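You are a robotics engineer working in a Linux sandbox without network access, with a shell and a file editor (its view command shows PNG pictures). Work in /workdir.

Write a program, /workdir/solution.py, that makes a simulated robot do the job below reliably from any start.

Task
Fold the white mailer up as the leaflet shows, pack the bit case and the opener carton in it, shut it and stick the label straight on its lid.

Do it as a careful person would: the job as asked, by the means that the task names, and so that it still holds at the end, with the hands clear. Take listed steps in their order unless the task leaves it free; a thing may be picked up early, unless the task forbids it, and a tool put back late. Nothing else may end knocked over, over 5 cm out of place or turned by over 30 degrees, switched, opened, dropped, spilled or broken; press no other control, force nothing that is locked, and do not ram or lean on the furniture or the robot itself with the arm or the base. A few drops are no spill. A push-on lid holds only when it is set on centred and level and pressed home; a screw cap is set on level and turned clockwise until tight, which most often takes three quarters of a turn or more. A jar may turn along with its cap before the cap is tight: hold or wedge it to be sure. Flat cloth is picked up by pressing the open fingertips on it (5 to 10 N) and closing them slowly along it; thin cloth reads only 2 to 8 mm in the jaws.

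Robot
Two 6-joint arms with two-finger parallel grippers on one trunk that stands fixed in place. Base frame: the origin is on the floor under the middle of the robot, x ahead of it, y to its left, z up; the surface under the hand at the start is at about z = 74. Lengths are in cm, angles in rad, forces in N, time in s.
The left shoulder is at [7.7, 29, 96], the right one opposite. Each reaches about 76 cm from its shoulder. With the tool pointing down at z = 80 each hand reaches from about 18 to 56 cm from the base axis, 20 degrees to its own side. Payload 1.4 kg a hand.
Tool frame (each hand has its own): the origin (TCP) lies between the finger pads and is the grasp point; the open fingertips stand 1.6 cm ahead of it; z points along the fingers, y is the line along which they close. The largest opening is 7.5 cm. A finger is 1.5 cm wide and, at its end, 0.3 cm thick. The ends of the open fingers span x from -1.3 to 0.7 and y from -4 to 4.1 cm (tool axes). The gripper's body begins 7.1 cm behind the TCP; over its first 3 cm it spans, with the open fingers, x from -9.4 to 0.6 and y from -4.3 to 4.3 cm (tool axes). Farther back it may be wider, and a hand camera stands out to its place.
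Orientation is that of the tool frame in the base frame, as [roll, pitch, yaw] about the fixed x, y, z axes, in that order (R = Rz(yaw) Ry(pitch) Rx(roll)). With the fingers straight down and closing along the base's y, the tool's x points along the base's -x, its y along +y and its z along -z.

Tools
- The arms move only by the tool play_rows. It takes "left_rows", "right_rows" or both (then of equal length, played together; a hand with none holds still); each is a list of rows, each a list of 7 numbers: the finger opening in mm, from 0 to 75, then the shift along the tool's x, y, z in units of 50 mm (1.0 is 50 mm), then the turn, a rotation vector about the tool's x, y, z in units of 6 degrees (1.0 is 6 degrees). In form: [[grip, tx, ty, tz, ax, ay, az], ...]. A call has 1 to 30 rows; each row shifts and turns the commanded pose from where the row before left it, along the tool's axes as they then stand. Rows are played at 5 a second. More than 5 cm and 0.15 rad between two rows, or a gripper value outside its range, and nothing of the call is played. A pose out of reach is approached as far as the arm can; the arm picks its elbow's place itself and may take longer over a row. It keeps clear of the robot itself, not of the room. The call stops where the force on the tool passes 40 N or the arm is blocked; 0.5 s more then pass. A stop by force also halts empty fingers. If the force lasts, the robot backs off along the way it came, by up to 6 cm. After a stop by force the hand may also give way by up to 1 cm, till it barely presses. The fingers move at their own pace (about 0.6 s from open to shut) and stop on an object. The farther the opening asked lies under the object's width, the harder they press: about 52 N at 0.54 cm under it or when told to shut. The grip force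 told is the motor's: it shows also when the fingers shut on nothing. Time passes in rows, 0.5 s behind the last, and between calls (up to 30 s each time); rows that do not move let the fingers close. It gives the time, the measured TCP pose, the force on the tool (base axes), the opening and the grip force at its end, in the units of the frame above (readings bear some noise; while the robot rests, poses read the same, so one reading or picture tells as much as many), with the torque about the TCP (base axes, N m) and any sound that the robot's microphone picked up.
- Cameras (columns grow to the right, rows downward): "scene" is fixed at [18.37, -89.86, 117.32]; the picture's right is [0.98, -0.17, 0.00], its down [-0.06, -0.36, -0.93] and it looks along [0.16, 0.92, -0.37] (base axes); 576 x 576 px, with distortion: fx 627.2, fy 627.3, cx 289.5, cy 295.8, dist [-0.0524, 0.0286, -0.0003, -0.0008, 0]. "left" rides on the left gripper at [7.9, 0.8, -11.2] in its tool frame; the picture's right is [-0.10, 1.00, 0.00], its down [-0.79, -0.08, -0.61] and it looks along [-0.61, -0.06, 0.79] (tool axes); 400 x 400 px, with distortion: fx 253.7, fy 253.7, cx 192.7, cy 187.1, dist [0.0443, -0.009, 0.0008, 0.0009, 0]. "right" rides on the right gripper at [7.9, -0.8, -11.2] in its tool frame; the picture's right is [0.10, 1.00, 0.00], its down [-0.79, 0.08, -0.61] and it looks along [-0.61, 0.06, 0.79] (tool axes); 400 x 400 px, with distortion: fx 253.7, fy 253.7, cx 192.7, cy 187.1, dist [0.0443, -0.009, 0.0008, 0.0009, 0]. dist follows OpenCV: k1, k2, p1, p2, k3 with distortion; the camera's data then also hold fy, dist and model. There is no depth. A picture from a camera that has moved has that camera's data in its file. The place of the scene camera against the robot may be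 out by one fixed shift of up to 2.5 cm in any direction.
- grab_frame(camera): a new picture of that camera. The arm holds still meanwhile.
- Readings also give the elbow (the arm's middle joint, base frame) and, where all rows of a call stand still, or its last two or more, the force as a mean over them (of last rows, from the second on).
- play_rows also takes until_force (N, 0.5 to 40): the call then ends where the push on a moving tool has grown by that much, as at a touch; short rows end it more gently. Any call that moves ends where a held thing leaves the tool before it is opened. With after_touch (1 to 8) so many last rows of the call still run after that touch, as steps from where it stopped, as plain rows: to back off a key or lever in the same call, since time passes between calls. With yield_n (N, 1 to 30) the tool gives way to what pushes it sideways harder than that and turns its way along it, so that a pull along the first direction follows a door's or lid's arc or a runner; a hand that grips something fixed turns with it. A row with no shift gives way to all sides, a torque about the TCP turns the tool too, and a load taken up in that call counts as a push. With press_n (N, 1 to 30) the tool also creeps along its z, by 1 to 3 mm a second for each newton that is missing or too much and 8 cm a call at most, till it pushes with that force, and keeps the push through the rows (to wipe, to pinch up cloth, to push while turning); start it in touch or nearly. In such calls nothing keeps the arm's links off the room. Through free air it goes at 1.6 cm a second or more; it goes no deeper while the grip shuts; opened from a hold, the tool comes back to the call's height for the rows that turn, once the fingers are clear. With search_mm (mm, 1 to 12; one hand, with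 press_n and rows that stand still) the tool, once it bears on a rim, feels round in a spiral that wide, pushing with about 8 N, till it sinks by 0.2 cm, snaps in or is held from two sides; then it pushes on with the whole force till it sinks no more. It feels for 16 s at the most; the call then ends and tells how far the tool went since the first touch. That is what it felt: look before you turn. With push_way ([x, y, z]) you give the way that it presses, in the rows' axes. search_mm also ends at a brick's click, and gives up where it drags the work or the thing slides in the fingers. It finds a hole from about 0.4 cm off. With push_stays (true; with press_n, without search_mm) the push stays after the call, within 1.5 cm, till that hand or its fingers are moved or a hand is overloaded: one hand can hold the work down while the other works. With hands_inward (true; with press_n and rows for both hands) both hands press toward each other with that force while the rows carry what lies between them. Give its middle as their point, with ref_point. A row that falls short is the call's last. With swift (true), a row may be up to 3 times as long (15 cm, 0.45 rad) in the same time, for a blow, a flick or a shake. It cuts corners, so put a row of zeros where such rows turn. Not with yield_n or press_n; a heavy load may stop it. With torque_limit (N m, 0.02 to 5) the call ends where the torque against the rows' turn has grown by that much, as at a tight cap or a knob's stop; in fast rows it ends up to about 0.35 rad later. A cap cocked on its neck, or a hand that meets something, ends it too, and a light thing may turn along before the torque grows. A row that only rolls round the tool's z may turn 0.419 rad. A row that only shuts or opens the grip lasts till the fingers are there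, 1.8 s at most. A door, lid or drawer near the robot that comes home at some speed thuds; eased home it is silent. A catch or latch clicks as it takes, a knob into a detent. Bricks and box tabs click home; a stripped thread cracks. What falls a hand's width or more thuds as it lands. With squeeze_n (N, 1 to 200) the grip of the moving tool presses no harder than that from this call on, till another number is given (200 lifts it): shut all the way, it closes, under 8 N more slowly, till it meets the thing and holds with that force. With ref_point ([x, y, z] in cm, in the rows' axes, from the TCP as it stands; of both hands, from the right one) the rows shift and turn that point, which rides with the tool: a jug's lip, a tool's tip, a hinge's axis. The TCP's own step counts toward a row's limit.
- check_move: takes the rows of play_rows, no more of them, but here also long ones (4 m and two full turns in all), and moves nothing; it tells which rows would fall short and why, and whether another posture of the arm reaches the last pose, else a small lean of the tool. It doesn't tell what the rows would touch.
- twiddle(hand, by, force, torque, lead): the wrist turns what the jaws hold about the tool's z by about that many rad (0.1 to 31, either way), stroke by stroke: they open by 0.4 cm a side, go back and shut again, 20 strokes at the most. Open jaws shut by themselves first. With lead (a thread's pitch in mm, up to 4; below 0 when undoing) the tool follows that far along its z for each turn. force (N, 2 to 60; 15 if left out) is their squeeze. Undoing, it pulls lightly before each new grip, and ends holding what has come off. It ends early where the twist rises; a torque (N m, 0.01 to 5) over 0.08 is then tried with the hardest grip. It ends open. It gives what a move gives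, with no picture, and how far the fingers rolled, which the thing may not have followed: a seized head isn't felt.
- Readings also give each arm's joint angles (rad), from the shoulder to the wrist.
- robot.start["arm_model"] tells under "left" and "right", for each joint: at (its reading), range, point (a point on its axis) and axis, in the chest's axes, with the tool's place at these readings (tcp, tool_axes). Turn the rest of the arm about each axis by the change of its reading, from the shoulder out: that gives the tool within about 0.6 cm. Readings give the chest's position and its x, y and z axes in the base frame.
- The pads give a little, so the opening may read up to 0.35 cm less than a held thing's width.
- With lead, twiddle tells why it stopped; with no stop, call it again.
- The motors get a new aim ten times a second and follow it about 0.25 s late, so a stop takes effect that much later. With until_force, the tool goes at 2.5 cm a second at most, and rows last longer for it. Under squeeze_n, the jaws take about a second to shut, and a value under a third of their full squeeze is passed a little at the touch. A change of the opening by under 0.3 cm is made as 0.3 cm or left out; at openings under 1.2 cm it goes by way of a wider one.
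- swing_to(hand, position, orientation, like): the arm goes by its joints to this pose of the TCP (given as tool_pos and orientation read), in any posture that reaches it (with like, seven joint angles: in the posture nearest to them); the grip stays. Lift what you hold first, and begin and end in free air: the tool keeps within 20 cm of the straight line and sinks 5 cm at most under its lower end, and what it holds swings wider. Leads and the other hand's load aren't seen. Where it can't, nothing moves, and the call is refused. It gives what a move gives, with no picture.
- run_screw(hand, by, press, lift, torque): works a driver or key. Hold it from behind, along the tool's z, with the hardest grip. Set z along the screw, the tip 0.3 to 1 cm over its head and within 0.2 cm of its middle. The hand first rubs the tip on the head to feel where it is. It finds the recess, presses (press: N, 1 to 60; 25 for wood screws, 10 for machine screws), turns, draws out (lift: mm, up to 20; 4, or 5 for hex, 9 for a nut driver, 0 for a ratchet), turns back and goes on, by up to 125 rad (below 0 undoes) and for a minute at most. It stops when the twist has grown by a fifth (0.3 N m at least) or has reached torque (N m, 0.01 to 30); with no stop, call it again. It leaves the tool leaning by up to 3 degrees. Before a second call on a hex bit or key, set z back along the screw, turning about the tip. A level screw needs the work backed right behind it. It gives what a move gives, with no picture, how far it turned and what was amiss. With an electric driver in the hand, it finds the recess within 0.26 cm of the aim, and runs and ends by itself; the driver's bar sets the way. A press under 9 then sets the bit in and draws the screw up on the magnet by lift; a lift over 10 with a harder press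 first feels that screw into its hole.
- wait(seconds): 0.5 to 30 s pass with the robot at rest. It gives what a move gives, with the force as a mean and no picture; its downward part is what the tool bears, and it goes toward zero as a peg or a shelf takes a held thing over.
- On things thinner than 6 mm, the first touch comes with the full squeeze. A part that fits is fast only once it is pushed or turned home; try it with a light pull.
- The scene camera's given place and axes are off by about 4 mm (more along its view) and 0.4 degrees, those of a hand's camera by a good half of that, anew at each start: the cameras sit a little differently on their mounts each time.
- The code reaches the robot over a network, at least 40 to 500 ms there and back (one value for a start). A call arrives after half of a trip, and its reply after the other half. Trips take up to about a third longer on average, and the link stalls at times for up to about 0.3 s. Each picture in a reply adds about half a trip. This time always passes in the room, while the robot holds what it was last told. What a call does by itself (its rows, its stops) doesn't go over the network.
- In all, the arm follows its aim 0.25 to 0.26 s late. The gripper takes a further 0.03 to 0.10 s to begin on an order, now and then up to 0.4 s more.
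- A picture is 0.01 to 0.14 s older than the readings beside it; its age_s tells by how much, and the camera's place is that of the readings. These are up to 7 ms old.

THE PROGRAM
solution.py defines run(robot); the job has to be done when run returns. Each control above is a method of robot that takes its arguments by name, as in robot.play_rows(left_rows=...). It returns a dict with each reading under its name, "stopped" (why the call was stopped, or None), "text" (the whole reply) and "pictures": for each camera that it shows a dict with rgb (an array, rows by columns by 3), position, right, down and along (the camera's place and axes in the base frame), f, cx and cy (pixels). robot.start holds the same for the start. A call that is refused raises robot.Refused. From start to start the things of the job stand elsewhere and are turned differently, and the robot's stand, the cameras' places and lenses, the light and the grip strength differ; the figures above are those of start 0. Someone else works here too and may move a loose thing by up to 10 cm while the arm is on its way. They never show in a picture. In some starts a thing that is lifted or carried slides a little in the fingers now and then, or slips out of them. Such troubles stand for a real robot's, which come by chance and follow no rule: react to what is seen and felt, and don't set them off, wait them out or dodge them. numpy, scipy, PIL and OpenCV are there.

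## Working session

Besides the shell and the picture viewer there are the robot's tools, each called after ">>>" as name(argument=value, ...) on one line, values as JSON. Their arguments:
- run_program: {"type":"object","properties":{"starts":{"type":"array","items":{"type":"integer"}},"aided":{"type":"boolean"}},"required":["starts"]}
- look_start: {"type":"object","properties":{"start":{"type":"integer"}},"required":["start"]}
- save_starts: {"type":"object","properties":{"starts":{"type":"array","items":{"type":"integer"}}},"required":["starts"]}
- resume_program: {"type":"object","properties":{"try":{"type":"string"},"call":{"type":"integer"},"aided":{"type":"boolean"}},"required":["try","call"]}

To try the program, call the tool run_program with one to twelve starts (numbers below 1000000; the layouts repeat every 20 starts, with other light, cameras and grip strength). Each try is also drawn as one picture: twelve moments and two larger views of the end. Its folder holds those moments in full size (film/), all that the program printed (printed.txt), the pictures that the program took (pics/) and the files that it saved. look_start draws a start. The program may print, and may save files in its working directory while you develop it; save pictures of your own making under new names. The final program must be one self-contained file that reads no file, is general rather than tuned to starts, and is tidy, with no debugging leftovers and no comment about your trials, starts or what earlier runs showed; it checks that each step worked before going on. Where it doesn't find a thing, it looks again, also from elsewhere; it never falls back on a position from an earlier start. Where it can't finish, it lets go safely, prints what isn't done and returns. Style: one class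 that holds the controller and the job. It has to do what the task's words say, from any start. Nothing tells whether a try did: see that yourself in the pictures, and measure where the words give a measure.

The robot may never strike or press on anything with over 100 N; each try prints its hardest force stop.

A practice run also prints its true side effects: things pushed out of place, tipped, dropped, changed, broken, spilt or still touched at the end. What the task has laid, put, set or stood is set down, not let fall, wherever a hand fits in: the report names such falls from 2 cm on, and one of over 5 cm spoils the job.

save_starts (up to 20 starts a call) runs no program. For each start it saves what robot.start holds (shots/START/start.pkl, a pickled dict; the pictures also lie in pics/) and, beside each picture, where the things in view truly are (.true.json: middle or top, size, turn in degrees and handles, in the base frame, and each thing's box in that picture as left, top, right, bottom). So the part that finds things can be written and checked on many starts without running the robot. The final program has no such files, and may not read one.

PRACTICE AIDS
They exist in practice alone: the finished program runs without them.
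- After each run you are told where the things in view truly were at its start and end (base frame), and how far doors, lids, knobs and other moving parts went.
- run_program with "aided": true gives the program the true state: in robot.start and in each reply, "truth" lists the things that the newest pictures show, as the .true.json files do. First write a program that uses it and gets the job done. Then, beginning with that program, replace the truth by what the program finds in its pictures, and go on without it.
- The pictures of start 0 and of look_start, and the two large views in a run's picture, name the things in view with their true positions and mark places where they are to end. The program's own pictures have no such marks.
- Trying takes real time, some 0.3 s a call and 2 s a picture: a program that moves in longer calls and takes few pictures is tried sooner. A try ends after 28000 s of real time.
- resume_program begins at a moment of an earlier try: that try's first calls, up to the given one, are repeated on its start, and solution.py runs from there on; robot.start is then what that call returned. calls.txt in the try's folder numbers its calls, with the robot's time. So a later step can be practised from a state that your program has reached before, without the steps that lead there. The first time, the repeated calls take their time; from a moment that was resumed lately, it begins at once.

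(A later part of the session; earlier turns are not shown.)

```bash
cd /workdir && cat src/3_control.py && cat dev/dbg.py && cat dev/ed.py
```

```text
# ---------------------------------------------------------------- the job

# Left-hand poses (point, yaw, pitch, roll) from which the flat blank is seen; the right hand mirrors them.
WIDE_STATIONS = [((11, 12, 13), 10, 10, 0), ((-4, 20, 16), 5, 0, -55), ((-4, 15, 17), -40, 40, 5),
                 ((4, 24, 15), -50, 55, 0), ((12, 16, 13), -105, 0, 10)]
CLOSE_STATIONS = [((0, 12, 7), -100, 25, -20), ((14, 17, 10), -105, -10, 0), ((12, 9, 10), -110, 40, 5),
                  ((-8, 21, 20), -60, 40, 20), ((7, 10, 6), -30, 50, 15), ((6, 15, 9), 20, 65, -5),
                  ((7, 7, 10), 25, 45, -60), ((-10, 7, 11), 5, -10, -45)]
LOOKOUT = ((-1, 21, 15), -70, 25, 0)
OTHER_LOOKOUTS = ((-3, 20, 21), -55, 5, 0), ((2, 27, 19), -70, 20, 0)
PARKED = ((-3, 36, 18), -60, 30, 0)

# Where the mailer is put to raise its lid, to fold the walls and the left side, the right side, the tuck flap, the rest.
FLAT_PLACE, FIRST_PLACE, SECOND_PLACE = vec(28.3, 0, 0), vec(39, 3, 8), vec(38, 16.5, 0)
TUCK_PLACE, LAST_PLACE = vec(37, 3, 0), vec(39, 9, 7)

# Grip force for what is packed, in the order of packing, and where along the label the fingertips take it.
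ITEMS = {'bit case': 20, 'opener carton': 10}
LABEL_GRIP = -2.5

LID_DOUBTS = {'lid': range(10, 95, 12), 'tuck': (45, 60, 88)}


def side_doubts(hand):
    return {f'{hand} outer': (0, 20, 40, 60, 90), f'{hand} top': (0, 40, 81), f'{hand} inner': (0, 45, 98)}


class MailerJob:
    def __init__(self, robot):
        self.robot = robot
        self.reading = robot.start
        self.errors = {LEFT: np.zeros(24), RIGHT: np.zeros(24), 'scene': np.zeros(6)}
        self.sightings, self.blank_frames = [], []
        self.wood_hues = {camera: [] for camera in self.errors}
        self.box = ORIGIN.copy()
        self.folds = dict.fromkeys(PANELS, 0.0)
        self.items = {}
        self.carried = self.label_hold = None
        self.clicks = 0
        self.grips = {hand: 10 * self.opening(hand) for hand in HANDS}
        self.commanded, self.aims = {}, {}
        for hand in HANDS:
            self.rest(hand)

    # ------------------------------------------------------------ controller

    @staticmethod
    def expect(condition, complaint):
        if not condition:
            raise RuntimeError(complaint)

    def opening(self, hand):
        return self.reading[f'{hand}_opening']

    def read_pose(self, hand):
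        return (vec(*self.reading[f'{hand}_tool_pos']),
                Rotation.from_euler('xyz', self.reading[f'{hand}_orientation']).as_matrix())

    def corrected(self, hand, tcp, axes):
        q = inverse(hand, tcp, axes)[0]
        return true_pose(hand, q, gravity_torques(hand, q), self.errors[hand])

    def tip(self, hand, frame=None):
        """The way at which the hand is, in the given frame or the box frame."""
        frame = self.box if frame is None else frame
        tcp, axes = self.corrected(hand, *self.read_pose(hand))
        return to_frame(frame, tcp + axes @ TIP), rot_z(-frame[2]) @ axes

    def aim(self, hand, frame=None):
        """The way to which the hand was last sent, without its force."""
        frame = self.box if frame is None else frame
        return to_frame(frame, self.aims[hand][0]), rot_z(-frame[2]) @ self.aims[hand][1]

    def rest(self, hand):
        """Take the place where the hand is as the start of its next move."""
        self.commanded[hand] = self.read_pose(hand)
        self.aims[hand] = way_to_base(ORIGIN, self.tip(hand, ORIGIN))

    def command_for(self, hand, tip, axes, force):
        """The pose to ask for so that the soft, misreading arm stands at the tip pose and exerts the force."""
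        goal = tip - axes @ TIP
        tcp, turn = goal, axes
        for _ in range(3):
            got = self.corrected(hand, tcp, turn)
            tcp, turn = tcp + goal - got[0], axes @ got[1].T @ turn
        if not force.any():
            return tcp, turn
        q = inverse(hand, tcp, turn)[0]
        _, _, points, directions = forward(hand, q)
        torques = np.cross(directions, tcp + turn @ TIP - points) @ force / 100
        return forward(hand, q + torques / JOINT_STIFFNESS)[:2]

    def slack(self, hand, ways, frame):
        """How far (rad) the joints stay from their limits at these ways; less if the hand nears the trunk."""
        poses = [self.command_for(hand, *way_to_base(frame, way)) for way in ways]
        return min(min(inverse(hand, *pose)[1], trunk_gap(*pose) / 12) for pose in poses)

    def rows_to(self, poses):
        """Rows for each hand that lead from its commanded pose to the given one."""
        gaps = np.array([gap(self.commanded[hand], pose) for hand, pose in poses.items()])
        count = int((gaps / (4.9, 0.147)).max()) + 1
        rows = {hand: [] for hand in poses}
        for hand, pose in poses.items():
            first = last = self.commanded[hand]
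            for i in range(count):
                now = blend(first, pose, (i + 1) / count)
                shift, turn = (now[0] - last[0]) @ last[1], rotation_vector(last[1].T @ now[1])
                rows[hand].append(np.r_[self.grips[hand], shift / 5, np.degrees(turn) / 6].tolist())
                last = now
            self.commanded[hand] = pose
        return rows

    def play(self, path, **options):
        """Play a list of {hand: pose}. Returns why it stopped early, or None."""
        parts = [self.rows_to(poses) for poses in path]
        rows = {hand: [row for part in parts for row in part[hand]] for hand in path[0]}
        for first in range(0, max(map(len, rows.values())), 30):
            self.reading = self.robot.play_rows(
                **{f'{hand}_rows': rows[hand][first:first + 30] for hand in rows}, **options)
            self.clicks += str(self.reading.get('heard')).count('click')
            stop = self.reading['stopped'] or ('out of reach' if 'out of reach' in self.reading['text'] else None)
            if stop:
                for hand in rows:
                    self.rest(hand)
                return str(stop)
        return None

    def move(self, routes, grip=None, step=2.5, free=False, frame=None, loaded=False, **options):
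        """Take the hands through their ways together; a shorter route waits at its end.

        After a move through free air, part of the lag that is left is made up in the next move.
        A loaded move ends where the held thing leaves the hand.
        """
        frame = self.box if frame is None else frame
        path = []
        for leg in range(max(map(len, routes.values()))):
            goals = {hand: way_to_base(frame, ways[min(leg, len(ways) - 1)]) for hand, ways in routes.items()}
            count = 1
            for hand, goal in goals.items():
                distance, turn = gap(self.aims[hand], goal)
                load = np.linalg.norm(goal[2] - self.aims[hand][2])
                count = max(count, *np.ceil([distance / step, (turn + 0.012 * load) / 0.12, load / 5]).astype(int))
            path += [{hand: self.command_for(hand, *blend(self.aims[hand], goal, (i + 1) / count))
                      for hand, goal in goals.items()} for i in range(count)]
            self.aims.update(goals)
        if grip is not None:
            self.grips.update(dict.fromkeys(routes, float(np.clip(grip, 0, 75))))
        stop = self.play(path, **options)
        while stop and ('held thing' in stop or (free and stop == 'out of reach')):
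            if loaded:
                return self.wait(0.5)
            behind = [sum(gap(self.commanded[hand], poses[hand])[0] for hand in routes) for poses in path]
            path = path[np.argmin(behind) + 1:]
            stop = path and self.play(path, **options)
        self.expect(not stop, f'a move was stopped ({stop})')
        self.aims.update(goals)
        if free:
            for hand in routes:
                self.commanded[hand] = blend(self.commanded[hand], self.read_pose(hand), 0.6)

    def go(self, hand, *ways, **options):
        self.move({hand: ways}, **options)

    def both(self, route, **options):
        self.move({hand: route(hand) for hand in HANDS}, **options)

    def swing(self, hand, way, frame=None):
        """Ways from the hand's aim to the given way that are straight in joint space and do not dip."""
        frame = self.box if frame is None else frame
        ends = self.aims[hand], way_to_base(frame, way)
        q = [inverse(hand, end[0] - end[1] @ TIP, end[1])[0] for end in ends]
        ways = []
        for part in (0.25, 0.5, 0.75):
            tcp, axes = forward(hand, q[0] + part * (q[1] - q[0]))[:2]
            tip = tcp + axes @ TIP
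            tip[2] = max(tip[2], min(ends[0][0][2], ends[1][0][2]))
            ways.append((to_frame(frame, tip), rot_z(-frame[2]) @ axes))
        return ways + [way]

    def fly(self, hand, *ways, frame=None, **options):
        """A free move to the first way by the joints, and on through the others."""
        self.go(hand, *self.swing(hand, ways[0], frame), *ways[1:], frame=frame, **{'step': 4, 'free': True, **options})

    def set_grip(self, grip, *hands, **options):
        self.grips.update(dict.fromkeys(hands, float(np.clip(grip, 0, 75))))
        self.play([{hand: self.commanded[hand] for hand in hands}], **options)

    def holds(self, hand, least=0.12, most=0.45):
        return self.grips[hand] == 0 and least <= self.opening(hand) <= most

    def pinch(self, hand, what, least=0.12, most=0.45, **options):
        self.set_grip(0, hand, **options)
        self.expect(self.holds(hand, least, most), f'the {hand} hand missed {what}')

    def press(self, hand, ways, force, **options):
        """Come down on the last of the ways, feel the height there and bear on it."""
        *approach, way = ways
        self.go(hand, *approach, shifted(way, z=1.5), free=True, **options)
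        self.go(hand, shifted(way, z=-0.4), step=0.7)
        felt = shifted(way, z=self.tip(hand)[0][2] - way[0][2])
        self.go(hand, pushing(felt, force))
        missing = force - self.reading[f'{hand}_contact_force'][2]
        if missing > 6:
            self.go(hand, pushing(felt, force + min(missing, 12) - 3))

    def back_out(self, hand):
        """Open a pinch, draw the fingers back along themselves and raise them over the walls."""
        point, axes = self.tip(hand)
        self.go(hand, (point, axes))
        if self.holds(hand, 0.1, 7):
            self.set_grip(10 * self.opening(hand) + 25, hand, squeeze_n=200)
        if point[2] < 15 or abs(point[1]) < 15:
            point = point - 7 * axes[:, 2]
            self.go(hand, (point, axes), (np.maximum(point, (-np.inf, -np.inf, 15)), axes), free=True)

    def wait(self, seconds):
        self.reading = self.robot.wait(seconds=seconds)

    # ------------------------------------------------------------ seeing

    def develop(self, camera, picture):
        """The shot for a picture taken at the present readings."""
        left, _, right = np.linalg.svd(np.c_[picture['right'], picture['down'], picture['along']])
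        mount = {'camera': camera, 'eye': vec(*picture['position']), 'axes': left @ right}
        if camera in HANDS:
            tcp, axes = self.read_pose(camera)
            q = inverse(camera, tcp, axes)[0]
            mount.update(eye=(mount['eye'] - tcp) @ axes, axes=axes.T @ mount['axes'],
                         joints=q, torques=gravity_torques(camera, q))
        shot = {'fy': picture['f'], 'dist': np.zeros(5), **picture, 'mount': mount}
        shot['eye'], shot['axes'] = camera_pose(mount, self.errors[camera])
        hue, shot['green'], shot['light'] = shades(picture['rgb'])
        hues, wood = self.wood_hues[camera], wood_hue(shot, hue)
        if wood is not None and len(hues) < 9:
            hues.append(wood)
        shot['hue'] = hue - (np.median(hues) if hues else -0.4)
        table = (np.abs(shot['hue']) < 0.12) & (shot['light'] > np.log(35))
        for shade, usual in (('green', -0.2), ('light', np.log(110))):
            shot[shade] -= np.median(shot[shade][table]) if table.sum() > 500 else usual
        return shot

    def shoot(self, camera):
        return self.develop(camera, self.robot.grab_frame(camera=camera)['pictures'][camera])

    def withdraw(self, *hands, to=LOOKOUT):
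        """Open the hands and take them to where their cameras overlook the mailer."""
        self.move({hand: self.swing(hand, sided(hand, *to)) for hand in hands}, grip=75, step=4, free=True)

    def shoot_past_fingers(self, camera):
        """A shot in which the camera's own fingers are blacked out."""
        shot = self.shoot(camera)
        if camera in HANDS:
            tips = TIP + np.outer((-0.5, 0.5), self.opening(camera) * EY)
            first, last = np.sort(project({**shot, **shot['mount']}, tips)[:, 0]).astype(int)
            shot['light'][262:] = shot['light'][140:, :first + 8] = shot['light'][140:, last - 8:] = -5
        return shot

    def look(self, doubts=None):
        """Bring the box frame and the folds up to date; if the view is poor, the idle hands look from elsewhere."""
        idle = [hand for hand in HANDS if self.grips[hand] == 75]
        for station in (None, *OTHER_LOOKOUTS):
            if station and idle:
                self.withdraw(*idle, to=station)
            prior = dict(self.folds, x=self.box[0], y=self.box[1], yaw=self.box[2])
            state = fit_mailer([self.shoot_past_fingers(camera) for camera in self.errors], prior, doubts or {})
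            if state:
                self.box, self.folds = frame_of(state), {name: state[name] for name in PANELS}
                return
        self.expect(False, 'the mailer is not seen clearly')

    def look_flat(self):
        """Find the flat blank again near where it was."""
        self.withdraw(*HANDS)
        shots = [self.shoot(camera) for camera in self.errors]
        frame, area = match_blank(shots, self.box, 16, 24)
        if area > 800:
            self.box = frame
        else:
            self.find_blank()
            shots = [self.shoot(camera) for camera in self.errors]
        state = flat_state(self.box)
        self.box = frame_of(fit_edges(shots, state, state, {'x': 2, 'y': 2, 'yaw': 4}, (0.15, 0.005), (8, 5, 3, 2))[0])

    def find_blank(self):
        """Search the whole table for the flat blank, if need be from several places."""
        for stand in (None, ((26, 22, 22), -25, 5, 0), ((30, 34, 18), -60, 20, 0), ((34, 12, 24), 0, -5, 0)):
            if stand:
                self.both(lambda hand: self.swing(hand, sided(hand, *stand), ORIGIN),
                          grip=75, step=4, free=True, frame=ORIGIN)
            shots = [self.shoot(camera) for camera in self.errors]
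            frame, area = match_blank(shots, vec(35, -5, 0), 28, 60)
            if area > 800:
                self.box = frame
                return
        self.expect(False, 'the flat mailer was not found')

    def survey(self, stations):
        """Look at the flat blank from the stations and calibrate arms and cameras on it."""
        index = len(self.blank_frames)
        frame = vec(np.clip(self.box[0], 32, 36), np.clip(self.box[1], -8, 8), 0)
        shots = []
        for number, station in enumerate(stations):
            self.both(lambda hand: self.swing(hand, sided(hand, *station), frame),
                      grip=75, step=4, free=True, frame=frame)
            shots += [self.shoot(camera) for camera in (self.errors if number == 1 else HANDS)]
        errors, frames = self.errors, self.blank_frames + [self.box]
        for _ in range(2):
            sightings = []
            for shot in shots:
                shot['eye'], shot['axes'] = camera_pose(shot['mount'], errors[shot['mount']['camera']])
                seen = locate_camera(shot, frames[-1])
                if seen:
                    sightings.append((shot['mount'], index, seen))
            errors, frames, misfits = calibrate(self.sightings + sightings, errors, frames)
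        for hand in HANDS:
            good = sum(mount['camera'] == hand and misfit < 7
                       for (mount, *_), misfit in zip(sightings, misfits[len(self.sightings):]))
            self.expect(good >= 0.7 * len(stations), 'the pictures of the flat mailer do not agree')
        self.sightings += sightings
        self.errors, self.blank_frames, self.box = errors, list(frames), frames[-1].copy()
        for hand in HANDS:
            self.aims[hand] = way_to_base(ORIGIN, self.tip(hand, ORIGIN))

    def overlook(self, hand, point, distance):
        """The way, in the base frame, from which the hand's camera best looks down on the point."""
        def way(yaw, pitch):
            axes = tool(yaw, pitch)
            return point - axes @ (3.5 - 0.3 * distance, 0, distance), axes

        def merit(choice):
            return min(self.slack(hand, [way(*choice)], ORIGIN), 0.25) - abs(choice[1] + 15) / 400 - abs(choice[0]) / 3000

        return way(*max(itertools.product(range(-60, 61, 20), range(-15, 46, 10)), key=merit))

    def find(self, hand, name, near=None):
        """Look for a thing on the hand's side of the table, and again from close above till it is seen whole."""
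        height = LABEL_HEIGHT if name == 'label' else 0
        places = [vec(x, SIDE[hand] * y, height) for x, y in ((42, 34), (34, 24), (52, 26), (48, 44), (32, 42))]
        for place in ([] if near is None else [vec(*near[:2], height)]) + places:
            distance = 12 if near is not None and (place[:2] == near[:2]).all() else 22 - height
            for _ in range(4):
                self.fly(hand, self.overlook(hand, place, distance), grip=75, frame=ORIGIN)
                seen = spot(self.shoot_past_fingers(hand) if height else self.shoot(hand), name, height)
                if not seen or seen[1] > 9 or SIDE[hand] * seen[0][1] < 0:
                    break
                if seen[1] < 1 and np.linalg.norm(seen[0][:2] - place[:2]) < 4 and distance == 12:
                    return seen[0]
                place, distance = vec(*seen[0][:2], height), 12
        self.expect(False, f'the {name} was not found')
"""development harness: logging, checkpoints, truth for look()"""
import sys,os,re,pickle,inspect,builtins,traceback,time,copy
sys.path.insert(0,'/workdir/dev')
import job
from job import *
np.set_printoptions(suppress=True,precision=1,linewidth=220)
NAME={'front':'front wall','back':'back wall','lid':'lid','tuck':'tuck flap'}
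for h in HANDS: NAME.update({f'{h} {a}':f'{h} {b}' for a,b in (('front ear','front ear'),('back ear','back ear'),('wing','lid wing'),('outer','outer wall'),('top','wall top'),('inner','inner wall'))})
SHORT={k:k.replace('left ','L').replace('right ','R').replace('front ear','fe').replace('back ear','be') for k in NAME}
KEYS='prepare clear square back front left right tuck case carton wings shut peel label'.split()
PLUMB={'expect','look','dump','carry','find','survey','shoot_past_fingers','move','go','both','fly','press','set_grip','pinch','withdraw','play','g','<lambda>','log_call','clamp','wait','shoot','<dictcomp>','<listcomp>'}
_log=open('log.txt','w')
def log(*a): builtins.print(*a,file=_log,flush=True)
class Count:
    def __init__(s,r): s._r=r; s.n=0; s.start=r.start; s.Refused=r.Refused; s.truth={}; s.fresh=set(); s.upd(r.start); s.clock=0
    def upd(s,r):
        s.clock=r.get('clock',0) or getattr(s,'clock',0); s.fresh=set()
        for t in r.get('truth') or []: k=t['name'].replace('white mailer ',''); s.truth[k]=t; s.fresh.add(k)
    def __getattr__(s,k):
        f=getattr(s._r,k)
        def g(**kw):
            s.n+=1; r=f(**kw); s.upd(r); return r
        return g
def true_frame(T):
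    m=T['white mailer']; yaw=wrap(m['yaw']+90,180); est=[(yaw,1/0.3)]
    return vec(*m['centre'][:2],yaw)
class Dbg(MailerJob):
    use_truth=True
    def __init__(s,robot):
        super().__init__(Count(robot)); s.anchor=None; s.trace=[]; s.stage=''; s.nlook=0; s.shots=[]; s.last={}
    @property
    def aided(s): return bool(s.robot.truth)
    def true_box(s):
        T=s.robot.truth; f=true_frame(T); ys=[f[2]]; w=[1.]
        for k in ('front wall','back wall','left outer wall','right outer wall'):
            if k in s.robot.fresh:
                a=T[k]['axis']; ys.append(f[2]+wrap(np.degrees(np.arctan2(a[1],a[0]))-f[2],90)); w.append(1.)
        f[2]=np.average(ys,weights=w); return f
    def mine(s,f):
        if s.anchor is None: return f
        t,m=s.anchor; return vec(*to_base(m,to_frame(t,(f[0],f[1],TABLE)))[:2],f[2]+m[2]-t[2])
    def true_state(s):
        T=s.robot.truth; st={k:T[v]['now'] for k,v in NAME.items() if v in T}; st.update(zip(('x','y','yaw'),s.mine(s.true_box()))); return st
    def where(s):
        for f in inspect.stack(0)[1:]:
            if f.function not in PLUMB and f.function!='where': return f'{f.function}:{f.lineno}'
    def report(s):
        if not s.aided: return ''
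        st=s.true_state(); b=frame_of(st); out=[f"{SHORT[k]}{'' if NAME[k] in s.robot.fresh else '?'} {st[k]:.0f}" for k in NAME if k in st and abs(st[k]-s.last.get(k,0))>1.5]
        for k in NAME:
            if k in st and abs(st[k]-s.last.get(k,0))>1.5: s.last[k]=st[k]
        d=np.r_[to_frame(s.box,(b[0],b[1],TABLE))[:2],b[2]-s.box[2]]; tilt=s.robot.truth['white mailer']['tilt']
        if np.abs((d-s.last.get('box',ORIGIN))*(1,1,0.2)).max()>0.15 or tilt: out.append(f'box{d}'+(f't{tilt}' if tilt else '')); s.last['box']=d
        return '| '+' '.join(out) if out else ''
    def log_call(s,hands,stop=None):
        r=s.reading; t=f"{s.robot.n} [{r['clock']:.0f}] {s.where()}"
        for h in hands:
            p,R=s.tip(h); a=s.aim(h); t+=f" {h[0].upper()}{p} e{p-a[0]} F{(rot_z(-s.box[2])@r[h+'_contact_force']).round().astype(int)} o{r[h+'_opening']}"
        odd=[l[:130] for l in r['text'].split('\n') if not l.startswith(('left_','right_','chest','clock','stops so far','truth')) and 'joints allow' not in l and 'changed by as much' not in l and l.strip()]
        log(re.sub(r'\[ +','[',re.sub(r'  +',' ',t)),s.report(),*(['!!',stop] if stop else []),*odd)
        s.trace.append(dict(n=s.robot.n,stage=s.stage,where=s.where(),box=s.box.copy(),tips={h:s.tip(h,ORIGIN) for h in HANDS},open={h:s.opening(h) for h in HANDS},state=s.true_state() if s.aided else None,
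            things={k:s.robot.truth[k] for k in SIZES if k in s.robot.fresh},reading={k:v for k,v in r.items() if k not in('pictures','truth','text')}))
    def play(s,path,**o):
        stop=super().play(path,**o); s.log_call(list(path[0]),stop); return stop
    def wait(s,t): super().wait(t); s.log_call([])
    def shoot(s,c):
        shot=super().shoot(c); s.shots.append(shot); s.fresh_truth=getattr(s,'fresh_truth',set())|s.robot.fresh; return shot
    def dump(s,tag,**kw):
        slim=[{k:v for k,v in x.items() if k not in('hue','green','light')} for x in s.shots]; s.shots=[]; s.nlook+=1
        pickle.dump(dict(shots=slim,stage=s.stage,where=s.where(),hues=s.wood_hues,errors=s.errors,truth=s.true_state() if s.aided else None,fresh=s.fresh_truth,things={k:s.robot.truth.get(k) for k in SIZES},anchor=s.anchor,
            tips={h:s.tip(h,ORIGIN) for h in HANDS},open={h:s.opening(h) for h in HANDS},**kw),open(f'{tag}_{s.robot.n:03d}.pkl','wb')); s.fresh_truth=set()
    def survey(s,stations):
        s.shots=[]; cal=job.calibrate
        def spy(*a):
            out=cal(*a); log('misfits',[m['camera'][0] for m,*_ in a[0]],out[2]); return out
        job.calibrate=spy
        try: super().survey(stations)
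        finally: job.calibrate=cal; s.dump('survey',box=s.box.copy())
        if s.aided: s.anchor=(s.true_box(),s.box.copy()); log('anchor',s.anchor)
        for h in HANDS: log(h,np.degrees(s.errors[h][:6]),s.errors[h][6:]/ERROR_SPREAD[6:])
    def find(s,hand,name,near=None):
        s.shots=[]
        try:
            f=super().find(hand,name,near)
            if s.aided and name in s.robot.truth:
                t=s.robot.truth[name]; g=s.mine(vec(*t['centre'][:2],t['yaw']+90*(name=='label'))); log('found',name,f,'error',(f-g)[:2].round(2).tolist(),round(wrap(f[2]-g[2],180),1),'pictures',len(s.shots))
            return f
        finally: s.dump('find',name=name)
    def look(s,doubts=None):
        s.shots=[]; prior=dict(s.folds,x=s.box[0],y=s.box[1],yaw=s.box[2]); fe,mo=job.fit_edges,job.match_outline; q=[]
        def spy(*a):
            out=fe(*a); q.append(f'{(np.abs(out[2])<0.7).sum()}/{len(out[2])}'); return out
        def spy2(*a):
            out=mo(*a); q.append(f'w{out[1]:.2f}'); return out
        job.fit_edges,job.match_outline=spy,spy2
        try: super().look(doubts)
        finally:
            job.fit_edges,job.match_outline=fe,mo; s.dump('look',prior=prior,doubts=doubts,result=dict(s.folds,x=s.box[0],y=s.box[1],yaw=s.box[2]))
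            t=f"{s.robot.n} LOOK {s.where()} {s.box} "+' '.join(f'{SHORT[k]}{v:.0f}' for k,v in s.folds.items() if k in SHORT and abs(v-prior[k])>2.5)+' '+' '.join(q)
            if s.aided:
                st=s.true_state(); t+=f' ERR {s.box-frame_of(st)} '+' '.join(f'{SHORT[k]}{s.folds[k]-st[k]:+.0f}' for k in NAME if k in st and abs(s.folds[k]-st[k])>3.5)
            log(re.sub(r'\[ +','[',re.sub(r'  +',' ',t)))
    def attempt(s,name,*actions):
        def wrapped(a):
            def f():
                try: a()
                except (RuntimeError,s.robot.Refused) as e:
                    log('!!!! FAIL',name,e,[f'{x.name}:{x.lineno}' for x in traceback.extract_tb(e.__traceback__)[1:] if x.name not in PLUMB]); pickle.dump(s.trace,open('trace.pkl','wb'))
                    s.shots=[]; s.shoot('scene'); s.dump('fail'); raise
            return f
        return super().attempt(name,*map(wrapped,actions))
    def steps(s): return [x for x,k in zip(super().steps(),KEYS) if k in s.todo]
    def complete(s,name,*a):
        s.stage=KEYS[[x[0] for x in MailerJob.steps(s)].index(name)]; s.save(s.stage); return super().complete(name,*a)
    def look_flat(s):
        super().look_flat(); s.shots=[]; log('FLAT',s.box,s.report())
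    def save(s,name):
        d={k:v for k,v in s.__dict__.items() if k not in('robot','trace','shots','reading')}
        pickle.dump((d,s.robot.n,s.robot.truth),open(f'ck_{name}.pkl','wb')); pickle.dump(s.trace,open('trace.pkl','wb')); log('==',name,'call',s.robot.n)
    def load(s,run,name):
        d,s.robot.n,s.robot.truth=pickle.load(open(f'/workdir/runs/{run}/ck_{name}.pkl','rb')); s.robot.upd(s.robot.start); s.__dict__.update(d)
def run_stages(robot,resume=None,upto='label',cls=Dbg,**attrs):
    j=cls(robot); first=0
    if resume: j.load(*resume); first=KEYS.index(resume[1])
    j.__dict__.update(attrs); j.todo=KEYS[first:KEYS.index(upto)+1]
    try: j.run(); j.save('end')
    except Exception as e:
        log(traceback.format_exc()[-900:]); print('CRASH',j.stage,repr(e)); pickle.dump(j.trace,open('trace.pkl','wb'))
def sub(f,a,b):
    f='/workdir/'+f; s=open(f).read(); assert s.count(a)==1,(f,a,s.count(a)); open(f,'w').write(s.replace(a,b))
def between(f,a,b,new):
    f='/workdir/'+f; s=open(f).read(); assert s.count(a)==1,(f,a,s.count(a)); i=s.index(a); j=s.index(b,i+1); open(f,'w').write(s[:i]+new+s[j:])
G,V,C,S='src/1_geometry.py','src/2_vision.py','src/3_control.py','src/4_steps.py'
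```

```bash
cd /workdir && sed -n '355,$p' src/1_geometry.py; sed -n '1,125p' src/2_vision.py
```

```text
def lid_touch(hand, x, y=0, z=0, force=0):
    """The fingertips on the shut lid, this far from the middle of the label's place."""
    return pushing((LABEL_PLACE + (x, y, z + 0.4), tool(-90 * SIDE[hand], 40)), force)


def label_axes(droop, skew):
    """Fingers along +X, closing up and down, then turned by skew and pointed down by droop."""
    return rot_y(droop) @ rot_z(skew) @ np.array([EY, EZ, EX]).T


def label_way(droop, hold, height):
    """The way, this high over the lid, that puts the label's far end in its place; hold is the grip's frame on it."""
    end = SIZES['label'][0] / 2
    x = end - np.sqrt((end - hold[0]) ** 2 - min(height, (end - hold[0]) * sin(droop)) ** 2)
    return LABEL_PLACE + (x, hold[1], height), label_axes(droop, hold[2])


# ---------------------------------------------------------------- pictures
# A shot is a picture's dict with the camera's place ('eye', 'axes') and maps of 'hue', 'green' and 'light',
# all three measured from the table's wood.

VIEW_CENTRE = vec(40, 0, 0)


def project(shot, points):
    local = (points - shot['eye']) @ shot['axes']
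    depth = np.maximum(local[..., 2], 1e-3)
    x, y = np.clip(local[..., 0] / depth, -2, 2), np.clip(local[..., 1] / depth, -2, 2)
    k1, k2, p1, p2, k3 = shot['dist']
    r2 = x * x + y * y
    radial = 1 + r2 * (k1 + r2 * (k2 + r2 * k3))
    return np.stack([shot['f'] * (x * radial + 2 * p1 * x * y + p2 * (r2 + 2 * x * x)) + shot['cx'],
                     shot['fy'] * (y * radial + 2 * p2 * x * y + p1 * (r2 + 2 * y * y)) + shot['cy']], -1)


def top_view(shot, image, xs, ys, height):
    """The image laid on a level plane; rows follow xs and columns ys. Unseen places are 0."""
    points = np.stack([*np.meshgrid(xs, ys, indexing='ij'), np.full((len(xs), len(ys)), TABLE + height)], -1)
    pixels = project(shot, points).astype(np.float32)
    return cv2.remap(image.astype(np.float32), pixels[..., 0], pixels[..., 1], cv2.INTER_LINEAR)


def sample(image, pixels):
    return map_coordinates(image, [pixels[..., 1], pixels[..., 0]], order=1, cval=np.nan)


def shades(rgb):
    """Blueness, greenness and brightness, all logarithmic. Card is bluer than the table's wood."""
    smooth = cv2.GaussianBlur(rgb.astype(np.float32), (0, 0), 0.7) + 2
    return np.log(smooth[..., 2] / smooth[..., 0]), np.log(smooth[..., 1] / smooth[..., 0]), np.log(smooth.mean(2))


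def wood_hue(shot, hue):
    """The hue of the table top, or None if too little of the table is in view."""
    xs, ys = np.arange(25, 60, 0.5), np.arange(-45, 45, 0.5)
    lit = top_view(shot, shot['light'], xs, ys, 0) > np.log(45)
    hues = top_view(shot, hue, xs, ys, 0)[lit]
    if len(hues) < 1000:
        return None
    return float(np.median(hues[hues < np.percentile(hues, 10) + 0.2]))


def card_votes(shot):
    """+1 where the picture shows card, -1 where it shows wood."""
    wood = (np.abs(shot['hue']) < 0.2) & (shot['light'] > -0.9)
    return ((shot['hue'] > 0.28) & (shot['light'] > -0.15)).astype(np.float32) - wood


def match_blank(shots, guess, span, turn):
    """The frame near the guess in which the flat blank best covers the card seen, and the cm² that agree."""
    cell, half = 0.4, 32
    offsets = np.arange(-half - span, half + span, cell)
    votes = sum(top_view(shot, card_votes(shot), guess[0] + offsets, guess[1] + offsets, CARD) for shot in shots)
    best = (-np.inf, None)
    for yaw in guess[2] + np.arange(-turn, turn + 1, 2.0):
        blank = np.zeros((round(2 * half / cell),) * 2, np.uint8)
        for *_, outline in PANELS.values():
            corners = (outline @ rot_z(yaw)[:2, :2].T + half) / cell
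            cv2.fillPoly(blank, [np.round(corners[:, ::-1] * 8).astype(np.int32)], 1, shift=3)
        template = 2 * blank.astype(np.float32) - cv2.dilate(blank, np.ones((11, 11), np.uint8))
        scores = cv2.matchTemplate(np.clip(votes, -1, 1), template, cv2.TM_CCORR) * cell ** 2
        row, column = np.unravel_index(scores.argmax(), scores.shape)
        if scores[row, column] > best[0]:
            best = scores[row, column], vec(guess[0] + row * cell - span, guess[1] + column * cell - span, yaw)
    return best[1], best[0]


def seen_from(shot, point, axes):
    """The shot as it would be if the plane through the point, with these axes, were the table at VIEW_CENTRE."""
    return dict(shot, eye=(shot['eye'] - point) @ axes + VIEW_CENTRE + TABLE * EZ, axes=axes.T @ shot['axes'])


def disc(size):
    return cv2.getStructuringElement(cv2.MORPH_ELLIPSE, (size, size))


def patches(shot, mask, height, trim, bridge):
    """Frame, length and width of each patch that the mask makes on a level plane.

    Spurs under `trim` mm are cut off, and pieces less than `bridge` mm apart count as one.
    """
    xs, ys = np.arange(16, 72, 0.1), np.arange(-62, 62, 0.1)
    image = (top_view(shot, mask, xs, ys, height) > 0.5).astype(np.uint8)
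    image = cv2.morphologyEx(image, cv2.MORPH_CLOSE, disc(9))
    cv2.fillPoly(image, cv2.findContours(image, cv2.RETR_EXTERNAL, cv2.CHAIN_APPROX_SIMPLE)[0], 1)
    image = cv2.morphologyEx(image, cv2.MORPH_OPEN, disc(trim))
    groups = cv2.connectedComponents(cv2.dilate(image, np.ones((bridge, bridge), np.uint8)))[1] * image
    found = []
    for group in np.flatnonzero(np.bincount(groups.ravel())[1:] > 500) + 1:
        (column, row), (wide, high), angle = cv2.minAreaRect(cv2.findNonZero((groups == group).astype(np.uint8)))
        frame = vec(xs[0] + row / 10, ys[0] + column / 10, wrap(90 * (wide > high) - angle, 180))
        found.append((frame, vec(max(wide, high), min(wide, high)) / 10 + 0.1))
    return found


def spot(shot, name, level=0):
    """The frame in which the shot shows the thing, and by how much its size there is off; None if unseen."""
    size = SIZES[name]
    height = level + size[2] / 2
    if name == 'label':
        feeder = (shot['hue'] > 0.35) & (np.abs(shot['light'] + 0.75) < 0.6)
        found = [patch for patch in patches(shot, (shot['hue'] > 0.2) & (shot['light'] > 0), height, 31 if level else 9, 1)
                 if not level or top_view(shot, feeder, *(patch[0][:2, None] + np.arange(-7, 8)), height).mean() > 0.15]
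    else:
        mask = shot['green'] > 0.4 if name == 'bit case' else shot['green'] < -0.27
        found = patches(shot, mask & (shot['light'] > -1.8), height, 3, 45)
    return min(((frame, max(*(size[:2] - seen), *(seen - size[:2]) / (1 + size[2]))) for frame, seen in found),
               key=lambda choice: choice[1], default=None)


# ---------------------------------------------------------------- fitting the mailer's edges to pictures
# A state gives the box frame ('x', 'y', 'yaw') and the angle of each panel that is folded.

def borders(outline):
    """Start, direction, length and outward normal of each side of a clockwise outline."""
    sides = np.roll(outline, -1, 0) - outline
    lengths = np.linalg.norm(sides, axis=1)
    directions = sides / lengths[:, None]
    return outline, directions, lengths, directions[:, ::-1] * (-1, 1)


def inside(outline, points):
```

```bash
cd /workdir && sed -n '1,330p' src/4_steps.py
```

```text
    # ------------------------------------------------------------ making room

    def item_grasp(self, item, target):
        """Tool axes, in the item's frame, and the target frame that leave the left arm most room to move."""
        choices = []
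        for end, target_end, pitch in itertools.product((0, 180), (0, 180), (15, 30, 0, -12, 42)):
            axes, there = tool(end, pitch), target + vec(0, 0, target_end)
            room = min(self.slack(LEFT, [(z * EZ, axes) for z in (0.6, 9)], frame) for frame in (item, there))
            choices.append((min(room, 0.2) - abs(pitch - 15) / 600 + room / 50, axes, there))
        return max(choices, key=lambda choice: choice[0])[1:]

    def item_frame(self, name, near, level=0):
        """The frame, turned like the given one, in which the left camera sees the whole item; None if it does not."""
        seen = spot(self.shoot(LEFT), name, level)
        if seen and seen[1] < 1.2:
            return vec(*seen[0][:2], near[2] + wrap(seen[0][2] - near[2], 180))
        return None

    def pick(self, name, target):
        """Grip the item and lift it a little. Returns the tool axes, and the target frame for that grip."""
        def check():
            seen = self.item_frame(name, item)
            self.expect(seen is not None and (np.abs(seen - item) < (1.2, 1.2, 10)).all(), f'the {name} has moved')

        item = self.items[name] = self.find(LEFT, name, self.items.get(name))
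        axes, there = self.item_grasp(item, target)
        self.fly(LEFT, (7 * EZ, axes), (3.2 * EZ, axes), grip=75, frame=item)
        check()
        self.go(LEFT, (0.7 * EZ, axes), step=0.3, frame=item, until_force=15)
        check()
        self.pinch(LEFT, f'the {name}', *SIZES[name][1] + vec(-0.5, 0.3), squeeze_n=ITEMS[name])
        self.carried = name, axes
        self.carry([(3.7 * EZ, axes)], item)
        return axes, there

    def carry(self, ways, frame, step=2.5):
        """Move the held item; if it slips out, note where that was."""
        name = self.carried[0]
        self.go(LEFT, *ways, step=step, frame=frame, loaded=True)
        if not self.holds(LEFT, *SIZES[name][1] + vec(-0.5, 0.3)):
            self.items[name], self.carried = self.tip(LEFT, ORIGIN)[0] * (1, 1, 0), None
            self.expect(False, f'the {name} slipped from the fingers')

    def set_down(self, frame, level):
        """Lower the item that hangs over the frame, allowing for where it sits in the fingers."""
        name, axes = self.carried
        point = self.tip(LEFT, frame)[0]
        seen = self.item_frame(name, frame, point[2] - 0.7)
        aim = frame if seen is None else vec(*to_base(frame, point)[:2], frame[2]) + frame - seen
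        self.carry([(point[2] * EZ, axes), ((level + 0.55) * EZ, axes)], aim, step=1.2)
        self.set_grip(10 * self.opening(LEFT) + 10, LEFT, squeeze_n=200)
        self.items[name], self.carried = frame, None
        self.go(LEFT, (10 * EZ, axes), free=True, frame=aim)

    def clear_table(self):
        """Set the things to be packed aside if they lie where the mailer will be folded."""
        def corners(name, frame):
            return to_base(frame, SIZES[name] * list(itertools.product((-.5, 0, .5), (-.5, .5), (0,))))[:, :2]

        places = self.items
        places.update({name: self.find(LEFT, name, places.get(name)) for name in ITEMS})
        for name, other in itertools.permutations(ITEMS):
            if corners(name, places[name])[:, 1].min() > 30:
                continue
            taken = np.vstack([corners(other, places[other]), to_base(self.box, RIM_POINTS)[:, :2]])
            sites = [vec(x, *site) for x in range(35, 56, 2) for site in ((35, 0), (39, 0), (43.5, 0), (38, 90))]
            site = max(sites, key=lambda site: min(np.linalg.norm(
                corners(name, site)[:, None] - taken, axis=2).min(), 3.8) - 0.03 * np.abs(site - (41, 34, 0)).sum())
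            axes, site = self.pick(name, site)
            self.carry(self.swing(LEFT, (3.7 * EZ, axes), site), site)
            self.set_down(site, 0)

    def slide(self, target):
        """Slide the flat blank towards the target frame, with the fingertips of both hands on its side flaps."""
        def touch(hand, part=0, z=0):
            point, axes = sided(hand, (3.5, 12, CARD + 0.3 + z), -60, 8, 0)
            return to_base(self.box + (target - self.box) * part, point) - TABLE * EZ, axes

        def dragged(hand):
            ways = [touch(hand, part) for part in np.linspace(0, 1.15, 6)]
            lead = (ways[-1][0] - ways[0][0]) / max(gap(ways[0], ways[-1])[0], 1)
            return [shifted(way, *1.5 * lead) for way in ways]

        self.both(lambda hand: self.swing(hand, touch(hand, z=6), ORIGIN) + [touch(hand, z=1.2)],
                  grip=0, step=4, free=True, frame=ORIGIN)
        self.both(lambda hand: [touch(hand)] * 6, frame=ORIGIN, press_n=3)
        self.both(dragged, step=1.2, frame=ORIGIN, press_n=3)
        self.box = target.copy()
        for hand in HANDS:
            self.rest(hand)
        self.both(lambda hand: [shifted(self.aim(hand), z=z) for z in (2, 7)], free=True)

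    def centre(self):
        """Bring the flat blank square in front of the robot, and near, so that its far end is clear of the leaflet."""
        for _ in range(10):
            self.look_flat()
            if (np.abs(self.box - FLAT_PLACE) < (0.9, 2, 4)).all():
                return
            self.slide(FLAT_PLACE)
        self.expect(False, 'the flat mailer does not slide')

    # ------------------------------------------------------------ front and back walls

    def lift_wing(self):
        """Crease the left wing so that it stands clear of the table and a finger fits under it."""
        axes = tool(14, 25, -8)

        def finger(y, z):
            way = by_finger((vec(17.5, y, z), axes), np.sign(axes[1, 1]), 45)
            return way[0] + 0.6 * axes[:, 0] * np.sign(axes[2, 0]), axes

        self.fly(LEFT, finger(14.1, 8), finger(14.1, 1.2), grip=45)
        hold = vec(15.5, 2, 0.6), tool(20, 26, 34)
        self.press(RIGHT, self.swing(RIGHT, shifted(hold, -1.5, -2, 7)) + [hold], 18, grip=0, step=4)
        for radius in (2.8, 2.2, 1.7):
            self.go(LEFT, finger(14.1, -0.7), step=0.5)
            level = self.tip(LEFT)[0][2] - finger(14.1, 0)[0][2] + 0.12
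            self.go(LEFT, finger(14.1, level), finger(8.15 + radius, level), step=0.5)
            self.go(LEFT, *[finger(4.4 + radius + 3.75 * cos(angle), level + 5.03 * sin(angle))
                            for angle in (1.5, 3, 4.5, 6, *np.linspace(8, 50, 7))], step=1.2)
            lifted = self.tip(LEFT)[0][1] - self.aim(LEFT)[0][1] > 1.1
            self.go(LEFT, finger(14.8, 5))
            if lifted:
                break
            self.go(LEFT, finger(14.3, 1.2), free=True)
        self.expect(lifted, 'the wing slips off the finger')
        self.go(RIGHT, hold, shifted(hold, x=-2, z=5), free=True)
        self.folds['left wing'] = 14

    def raise_lid(self):
        """Lift the lid by its wing till it stays off the table, then swing it upright on a finger and pinch it."""
        def under(x, y, z):
            return by_finger((vec(x, y, z), tool(22, 0, -68)), 1, 75)

        self.fly(LEFT, under(15.5, 17, 7), under(15.5, 16, 1.5), grip=75)
        hold = vec(-3.5, -7, 0.65), tool(90, 44)
        self.press(RIGHT, self.swing(RIGHT, shifted(hold, z=5.5)) + [hold], 22, grip=50)
        self.go(LEFT, under(15.5, 15, 0.3), under(17, 10.3, 0.3), step=0.7)
        self.go(LEFT, *[lid_lift(angle, by_wing=True) for angle in range(6, 49, 6)], step=2)
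        self.wait(2)
        self.go(LEFT, *[lid_lift(angle, by_wing=True) for angle in (40, 30, 20, 10, 4)], lid_lift(4), step=2)
        self.go(LEFT, *[lid_lift(angle) for angle in (*range(12, 67, 9), 75, 85, 96)], step=2)
        for grip in (50, 25, 0):
            self.go(LEFT, lid_lift(96, grip), grip=grip)
        self.expect(self.holds(LEFT), 'the left hand missed the lid')
        self.go(LEFT, lid_pinch(98, 98, 7))
        self.go(RIGHT, shifted(hold, z=1), shifted(hold, -2, -6, 7.5), free=True)
        self.folds.update({'back': 85, 'lid': 12, 'left wing': 6})

    def lid_angles(self):
        """The angles of the back wall and the lid from the table."""
        return self.folds['back'], self.folds['back'] + self.folds['lid']

    def take_lid(self, way):
        if gap(self.tip(LEFT), way)[0] > 3:
            self.fly(LEFT, shifted(way, y=11, z=2), grip=75)
        self.go(LEFT, way, step=1.5)
        self.pinch(LEFT, 'the lid')

    def drag_blank(self):
        """Take the blank by its upright lid to where it is folded; the floor trails behind the lid."""
        self.withdraw(RIGHT)
        target, trail = FIRST_PLACE + (-0.3, -0.3, 1), vec(4, 2.5, 3)
        for _ in range(3):
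            self.box = target + trail
            self.go(LEFT, lid_pinch(98, 98, 2), step=1.5)
            self.expect(self.holds(LEFT), 'the lid slipped from the fingers')
            self.box = target.copy()
            self.withdraw(RIGHT)
            self.look({'back': (75, 85, 95), 'lid': (-10, 5, 20)})
            if (np.abs(self.box - target) < (0.8, 1.5, 4)).all():
                break
            trail += target - self.box

    def fold_back_wall(self):
        """Overbend the back wall so that it stays upright, and bend the lid back out of the way."""
        if self.folds['back'] < 35:
            if self.folds['back'] < 6:
                self.centre()
                self.lift_wing()
            self.raise_lid()
        else:
            back, lid = self.lid_angles()
            self.take_lid(lid_pinch(back, lid))
            self.go(LEFT, *[lid_pinch(*angles, 7) for angles in np.linspace((back, lid), (98, 98), 6)], step=1.5)
        self.drag_blank()
        self.go(LEFT, *[lid_pinch(angle, angle, 7) for angle in np.linspace(100, 137, 9)], step=1.5)
        self.folds.update(back=136, lid=2)
        self.look()
        self.expect(self.holds(LEFT) and abs(self.folds['back'] - 136) < 12, 'the back wall does not follow the lid')
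        clear = vec(2, -14, 14), tool(65, 30, 4)
        self.fly(RIGHT, clear, back_push(136, off=4), grip=0, step=2.5)
        self.go(RIGHT, back_push(136), back_push(141, 12), step=1)
        self.move({LEFT: [lid_pinch(149, 137), lid_pinch(157, 135)], RIGHT: [back_push(149, 20), back_push(157, 28)]},
                  step=0.5)
        self.wait(2)
        self.go(LEFT, *[lid_pinch(154, lid) for lid in (127, 117, 107)], step=1)
        self.wait(4)
        self.go(LEFT, lid_pinch(154, 127))
        self.move({LEFT: [lid_pinch(147, 121, 3), lid_pinch(139, 115, 7)],
                   RIGHT: [back_push(149, 14), back_push(141, 8)]}, step=0.5)
        self.go(RIGHT, back_push(138, off=4), clear, free=True)
        self.go(LEFT, *[lid_pinch(angle, angle - 24, 4) for angle in np.linspace(134, 96, 8)], step=2)
        self.go(LEFT, lid_pinch(96, 72), grip=50)
        self.folds.update({'back': 95, 'lid': -30, 'left wing': 10, 'left back ear': -42, 'right back ear': -42})
        self.withdraw(RIGHT)
        self.look()
        self.expect(self.folds['back'] > 84 and self.folds['lid'] < -12, 'the back wall springs back')

    def raise_front_wall(self):
        """Lift the blank by its lid to get a finger under the front wall, and turn that wall upright."""
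        back = self.folds['back']
        lid = back + self.folds['lid'] + 5

        def held(lift):
            return shifted(lid_pinch(back, lid), z=lift)

        def wall(angle, force=0, radius=3.3):
            return front_pinch(angle, force, radius, pitch=26, y=-5)

        def scoop(x, z):
            return vec(x, -5, z) + 3.75 * slope(46), wall(44)[1]

        self.take_lid(held(0))
        self.fly(RIGHT, (vec(-9, -9, 12), wall(70)[1]), scoop(-12.4, 3), scoop(-12.4, 0.9), grip=75, step=2.5)
        self.go(LEFT, held(3), held(6.8), step=1.5)
        self.go(RIGHT, scoop(-9.3, 0.9), step=1)
        self.go(LEFT, held(0.8), step=1.2)
        for grip in (50, 25, 0):
            self.go(RIGHT, blend(wall(44)[:2], scoop(-9.3, 0.9), grip / 75), grip=grip)
        self.expect(self.holds(RIGHT), 'the right hand missed the front wall')
        self.go(LEFT, held(0.3), grip=45)
        self.go(RIGHT, wall(50, 6), *[wall(angle, 10) for angle in (60, 75, 90)], step=1.5)
        self.go(LEFT, shifted(held(0), y=9, z=3), free=True)
        self.folds['front'] = 87
        self.withdraw(LEFT)
        self.box[0] += 1.5
        self.look()

    def fold_front_wall(self):
        """Overbend the front wall while the left hand holds the floor down, and keep hold of that wall."""
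        if self.folds['front'] < 38:
            self.raise_front_wall()
        hold = vec(2.6, 5.5, 0.65), tool(-90, 32, 8)
        self.fly(LEFT, shifted(hold, -2.6, 9.5, 9.5), shifted(hold, z=2.5), grip=0, step=2.5)
        self.press(LEFT, [hold], 23)
        if self.holds(RIGHT):
            self.go(RIGHT, front_pinch(88, 0, 3.8, 26, -5))
            self.set_grip(20, RIGHT)
            self.go(RIGHT, front_pinch(72, 0, 4.5, 26, -5), free=True)
        self.go(RIGHT, front_pinch(60, 0, 8, 26, -5), free=True)
        self.go(RIGHT, front_push(30, radius=7.5), front_push(30), grip=0, free=True)
        self.go(RIGHT, *[front_push(angle) for angle in np.linspace(50, 138, 9)],
                front_push(146, 14), front_push(156, 27), step=1.5)
        self.wait(6)
        self.go(RIGHT, *[front_push(angle) for angle in np.linspace(142, 72, 8)])
        self.folds.update({'front': 92, 'left front ear': -38, 'right front ear': -38})
        self.go(RIGHT, front_pinch(75, radius=8.5), free=True)
        self.take_front_wall()
        self.go(LEFT, shifted(hold, z=1), shifted(hold, -1.6, 0.5, 8.5), shifted(hold, -2, 10, 12), free=True)

    def take_front_wall(self):
        angle = self.folds['front']
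        self.fly(RIGHT, front_pinch(angle, radius=8.5), step=2.5)
        self.set_grip(35, RIGHT)
        self.go(RIGHT, front_pinch(angle), step=1.5)
        self.pinch(RIGHT, 'the front wall')
        self.go(RIGHT, front_pinch(92, 10))

    # ------------------------------------------------------------ side walls

    def fold_ears(self, hand):
        """Overbend the two ears on this hand's side, so that they stay turned in."""
        def back(angle, turned=None):
            turned = angle if turned is None else turned
            axes = sided(hand, ORIGIN, np.interp(turned, [-50, 30, 100], [0, 12, 35]),
                         np.interp(turned, [-50, 100], [5, -8]), -58)[1]
            return ear_point(hand, 'back', angle, 83), axes

        def front(angle, turned=None):
            roll = np.interp(angle if turned is None else turned, [110, 150], [0, -15])
            return ear_point(hand, 'front', angle, 90), sided(hand, ORIGIN, -75, 50, roll)[1]

        side = SIDE[hand]
        self.fly(hand, *[sided(hand, point, 0, 5, -58) for point in ((9, 20, 9), (11, 15, 2.4), (10.8, 11.6, 2.2))],
                 grip=0, step=2.5)
        self.go(hand, *[back(angle) for angle in np.linspace(-30, 158, 11)], step=1.2)
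        self.wait(4)
        self.go(hand, *[back(angle, 100) for angle in (130, 105, 80, 60)], shifted(back(60, 100), y=4 * side, z=3),
                step=1.5, free=True)
        self.go(hand, sided(hand, (-3, 20, 11), -30, 30, -25), shifted(front(-58), -2, 4 * side, 3),
                shifted(front(-58), x=-1), free=True)
        self.go(hand, *[front(angle) for angle in np.linspace(-40, 158, 11)], step=1.2)
        self.wait(4)
        self.go(hand, *[front(angle, 0) for angle in (130, 105, 80, 60)], shifted(front(60), y=4 * side, z=4),
                step=1.5, free=True)
        self.folds.update({f'{hand} front ear': 85, f'{hand} back ear': 87})

    def raise_flap(self, hand):
        """The other hand lifts the box for a moment, so that a finger gets under the long side flap."""
        holder = OTHER[hand]
        if holder == RIGHT:
            up = front_pinch(80, 6), front_pinch(62), shifted(front_pinch(62), z=3.5)
            down = front_pinch(64), front_pinch(90, 15)
        else:
            up, down = (side_pinch(LEFT), side_pinch(LEFT, 6.5)), (side_pinch(LEFT), side_pinch(LEFT, force=15))
        self.fly(hand, flap_push(hand, 24, 9, 0, -30), flap_push(hand, 25, 3, 0, -50), flap_push(hand, 24.5, 1, 0, -50),
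                 grip=0, step=2.5)
        self.go(holder, *up)
        self.go(hand, flap_push(hand, 20.3, 0.9, 0, -50), step=1)
        self.go(holder, *down, step=1)
        self.go(hand, flap_push(hand, 19.8, 1.8, 0, -48), step=1.2)
        self.folds.update({f'{hand} outer': 6, f'{hand} top': 6, f'{hand} inner': 5})
        self.look()
        self.expect(self.holds(holder, most=1.3), 'the mailer slipped from the fingers')
        self.expect(placed_height(self.folds, f'{hand} inner') > 1, 'the finger did not get under the side flap')
        self.go(hand, *[flap_push(hand, *place) for place in (
            (19, 3, 5, -42), (17.8, 4.8, 18, -36), (15.8, 6.8, 30, -30), (13, 8.7, 33, -25))], step=1.2)

    def roll_flap(self, hand):
        """Roll the flap over the ears into a double wall and press its tabs into the floor's slots."""
        self.go(hand, flap_push(hand, 12, 9, 33, -20, 65, x=-1), grip=65, step=1.2)
        self.go(hand, *[flap_push(hand, y, z, 33, roll, 65, x=-1) for y, z, roll in (
            (10, 9.7, -15), (7.5, 9.7, -20), (5.3, 8.6, -22), (4, 7, -22))], step=1.2)
        for inner, outer in (((4, 5.8), (9.8, 4.3)), ((4.6, 4.2), (9.7, 3.7)), ((5.2, 3.2), (9.8, 3.3)),
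                             ((6, 2.4), (9.8, 2.8)), ((6.8, 2.3), (9.8, 2.6))):
            way, grip = astride(hand, inner, outer)
            self.go(hand, way, grip=grip, step=0.5)
        self.go(hand, side_pinch(hand, 2.4, y=8.6, roll=5), grip=0)
        self.go(hand, side_pinch(hand, 2.4, y=8.8), side_pinch(hand, 2.4, roll=-4), side_pinch(hand, 2.4), step=0.1)
```

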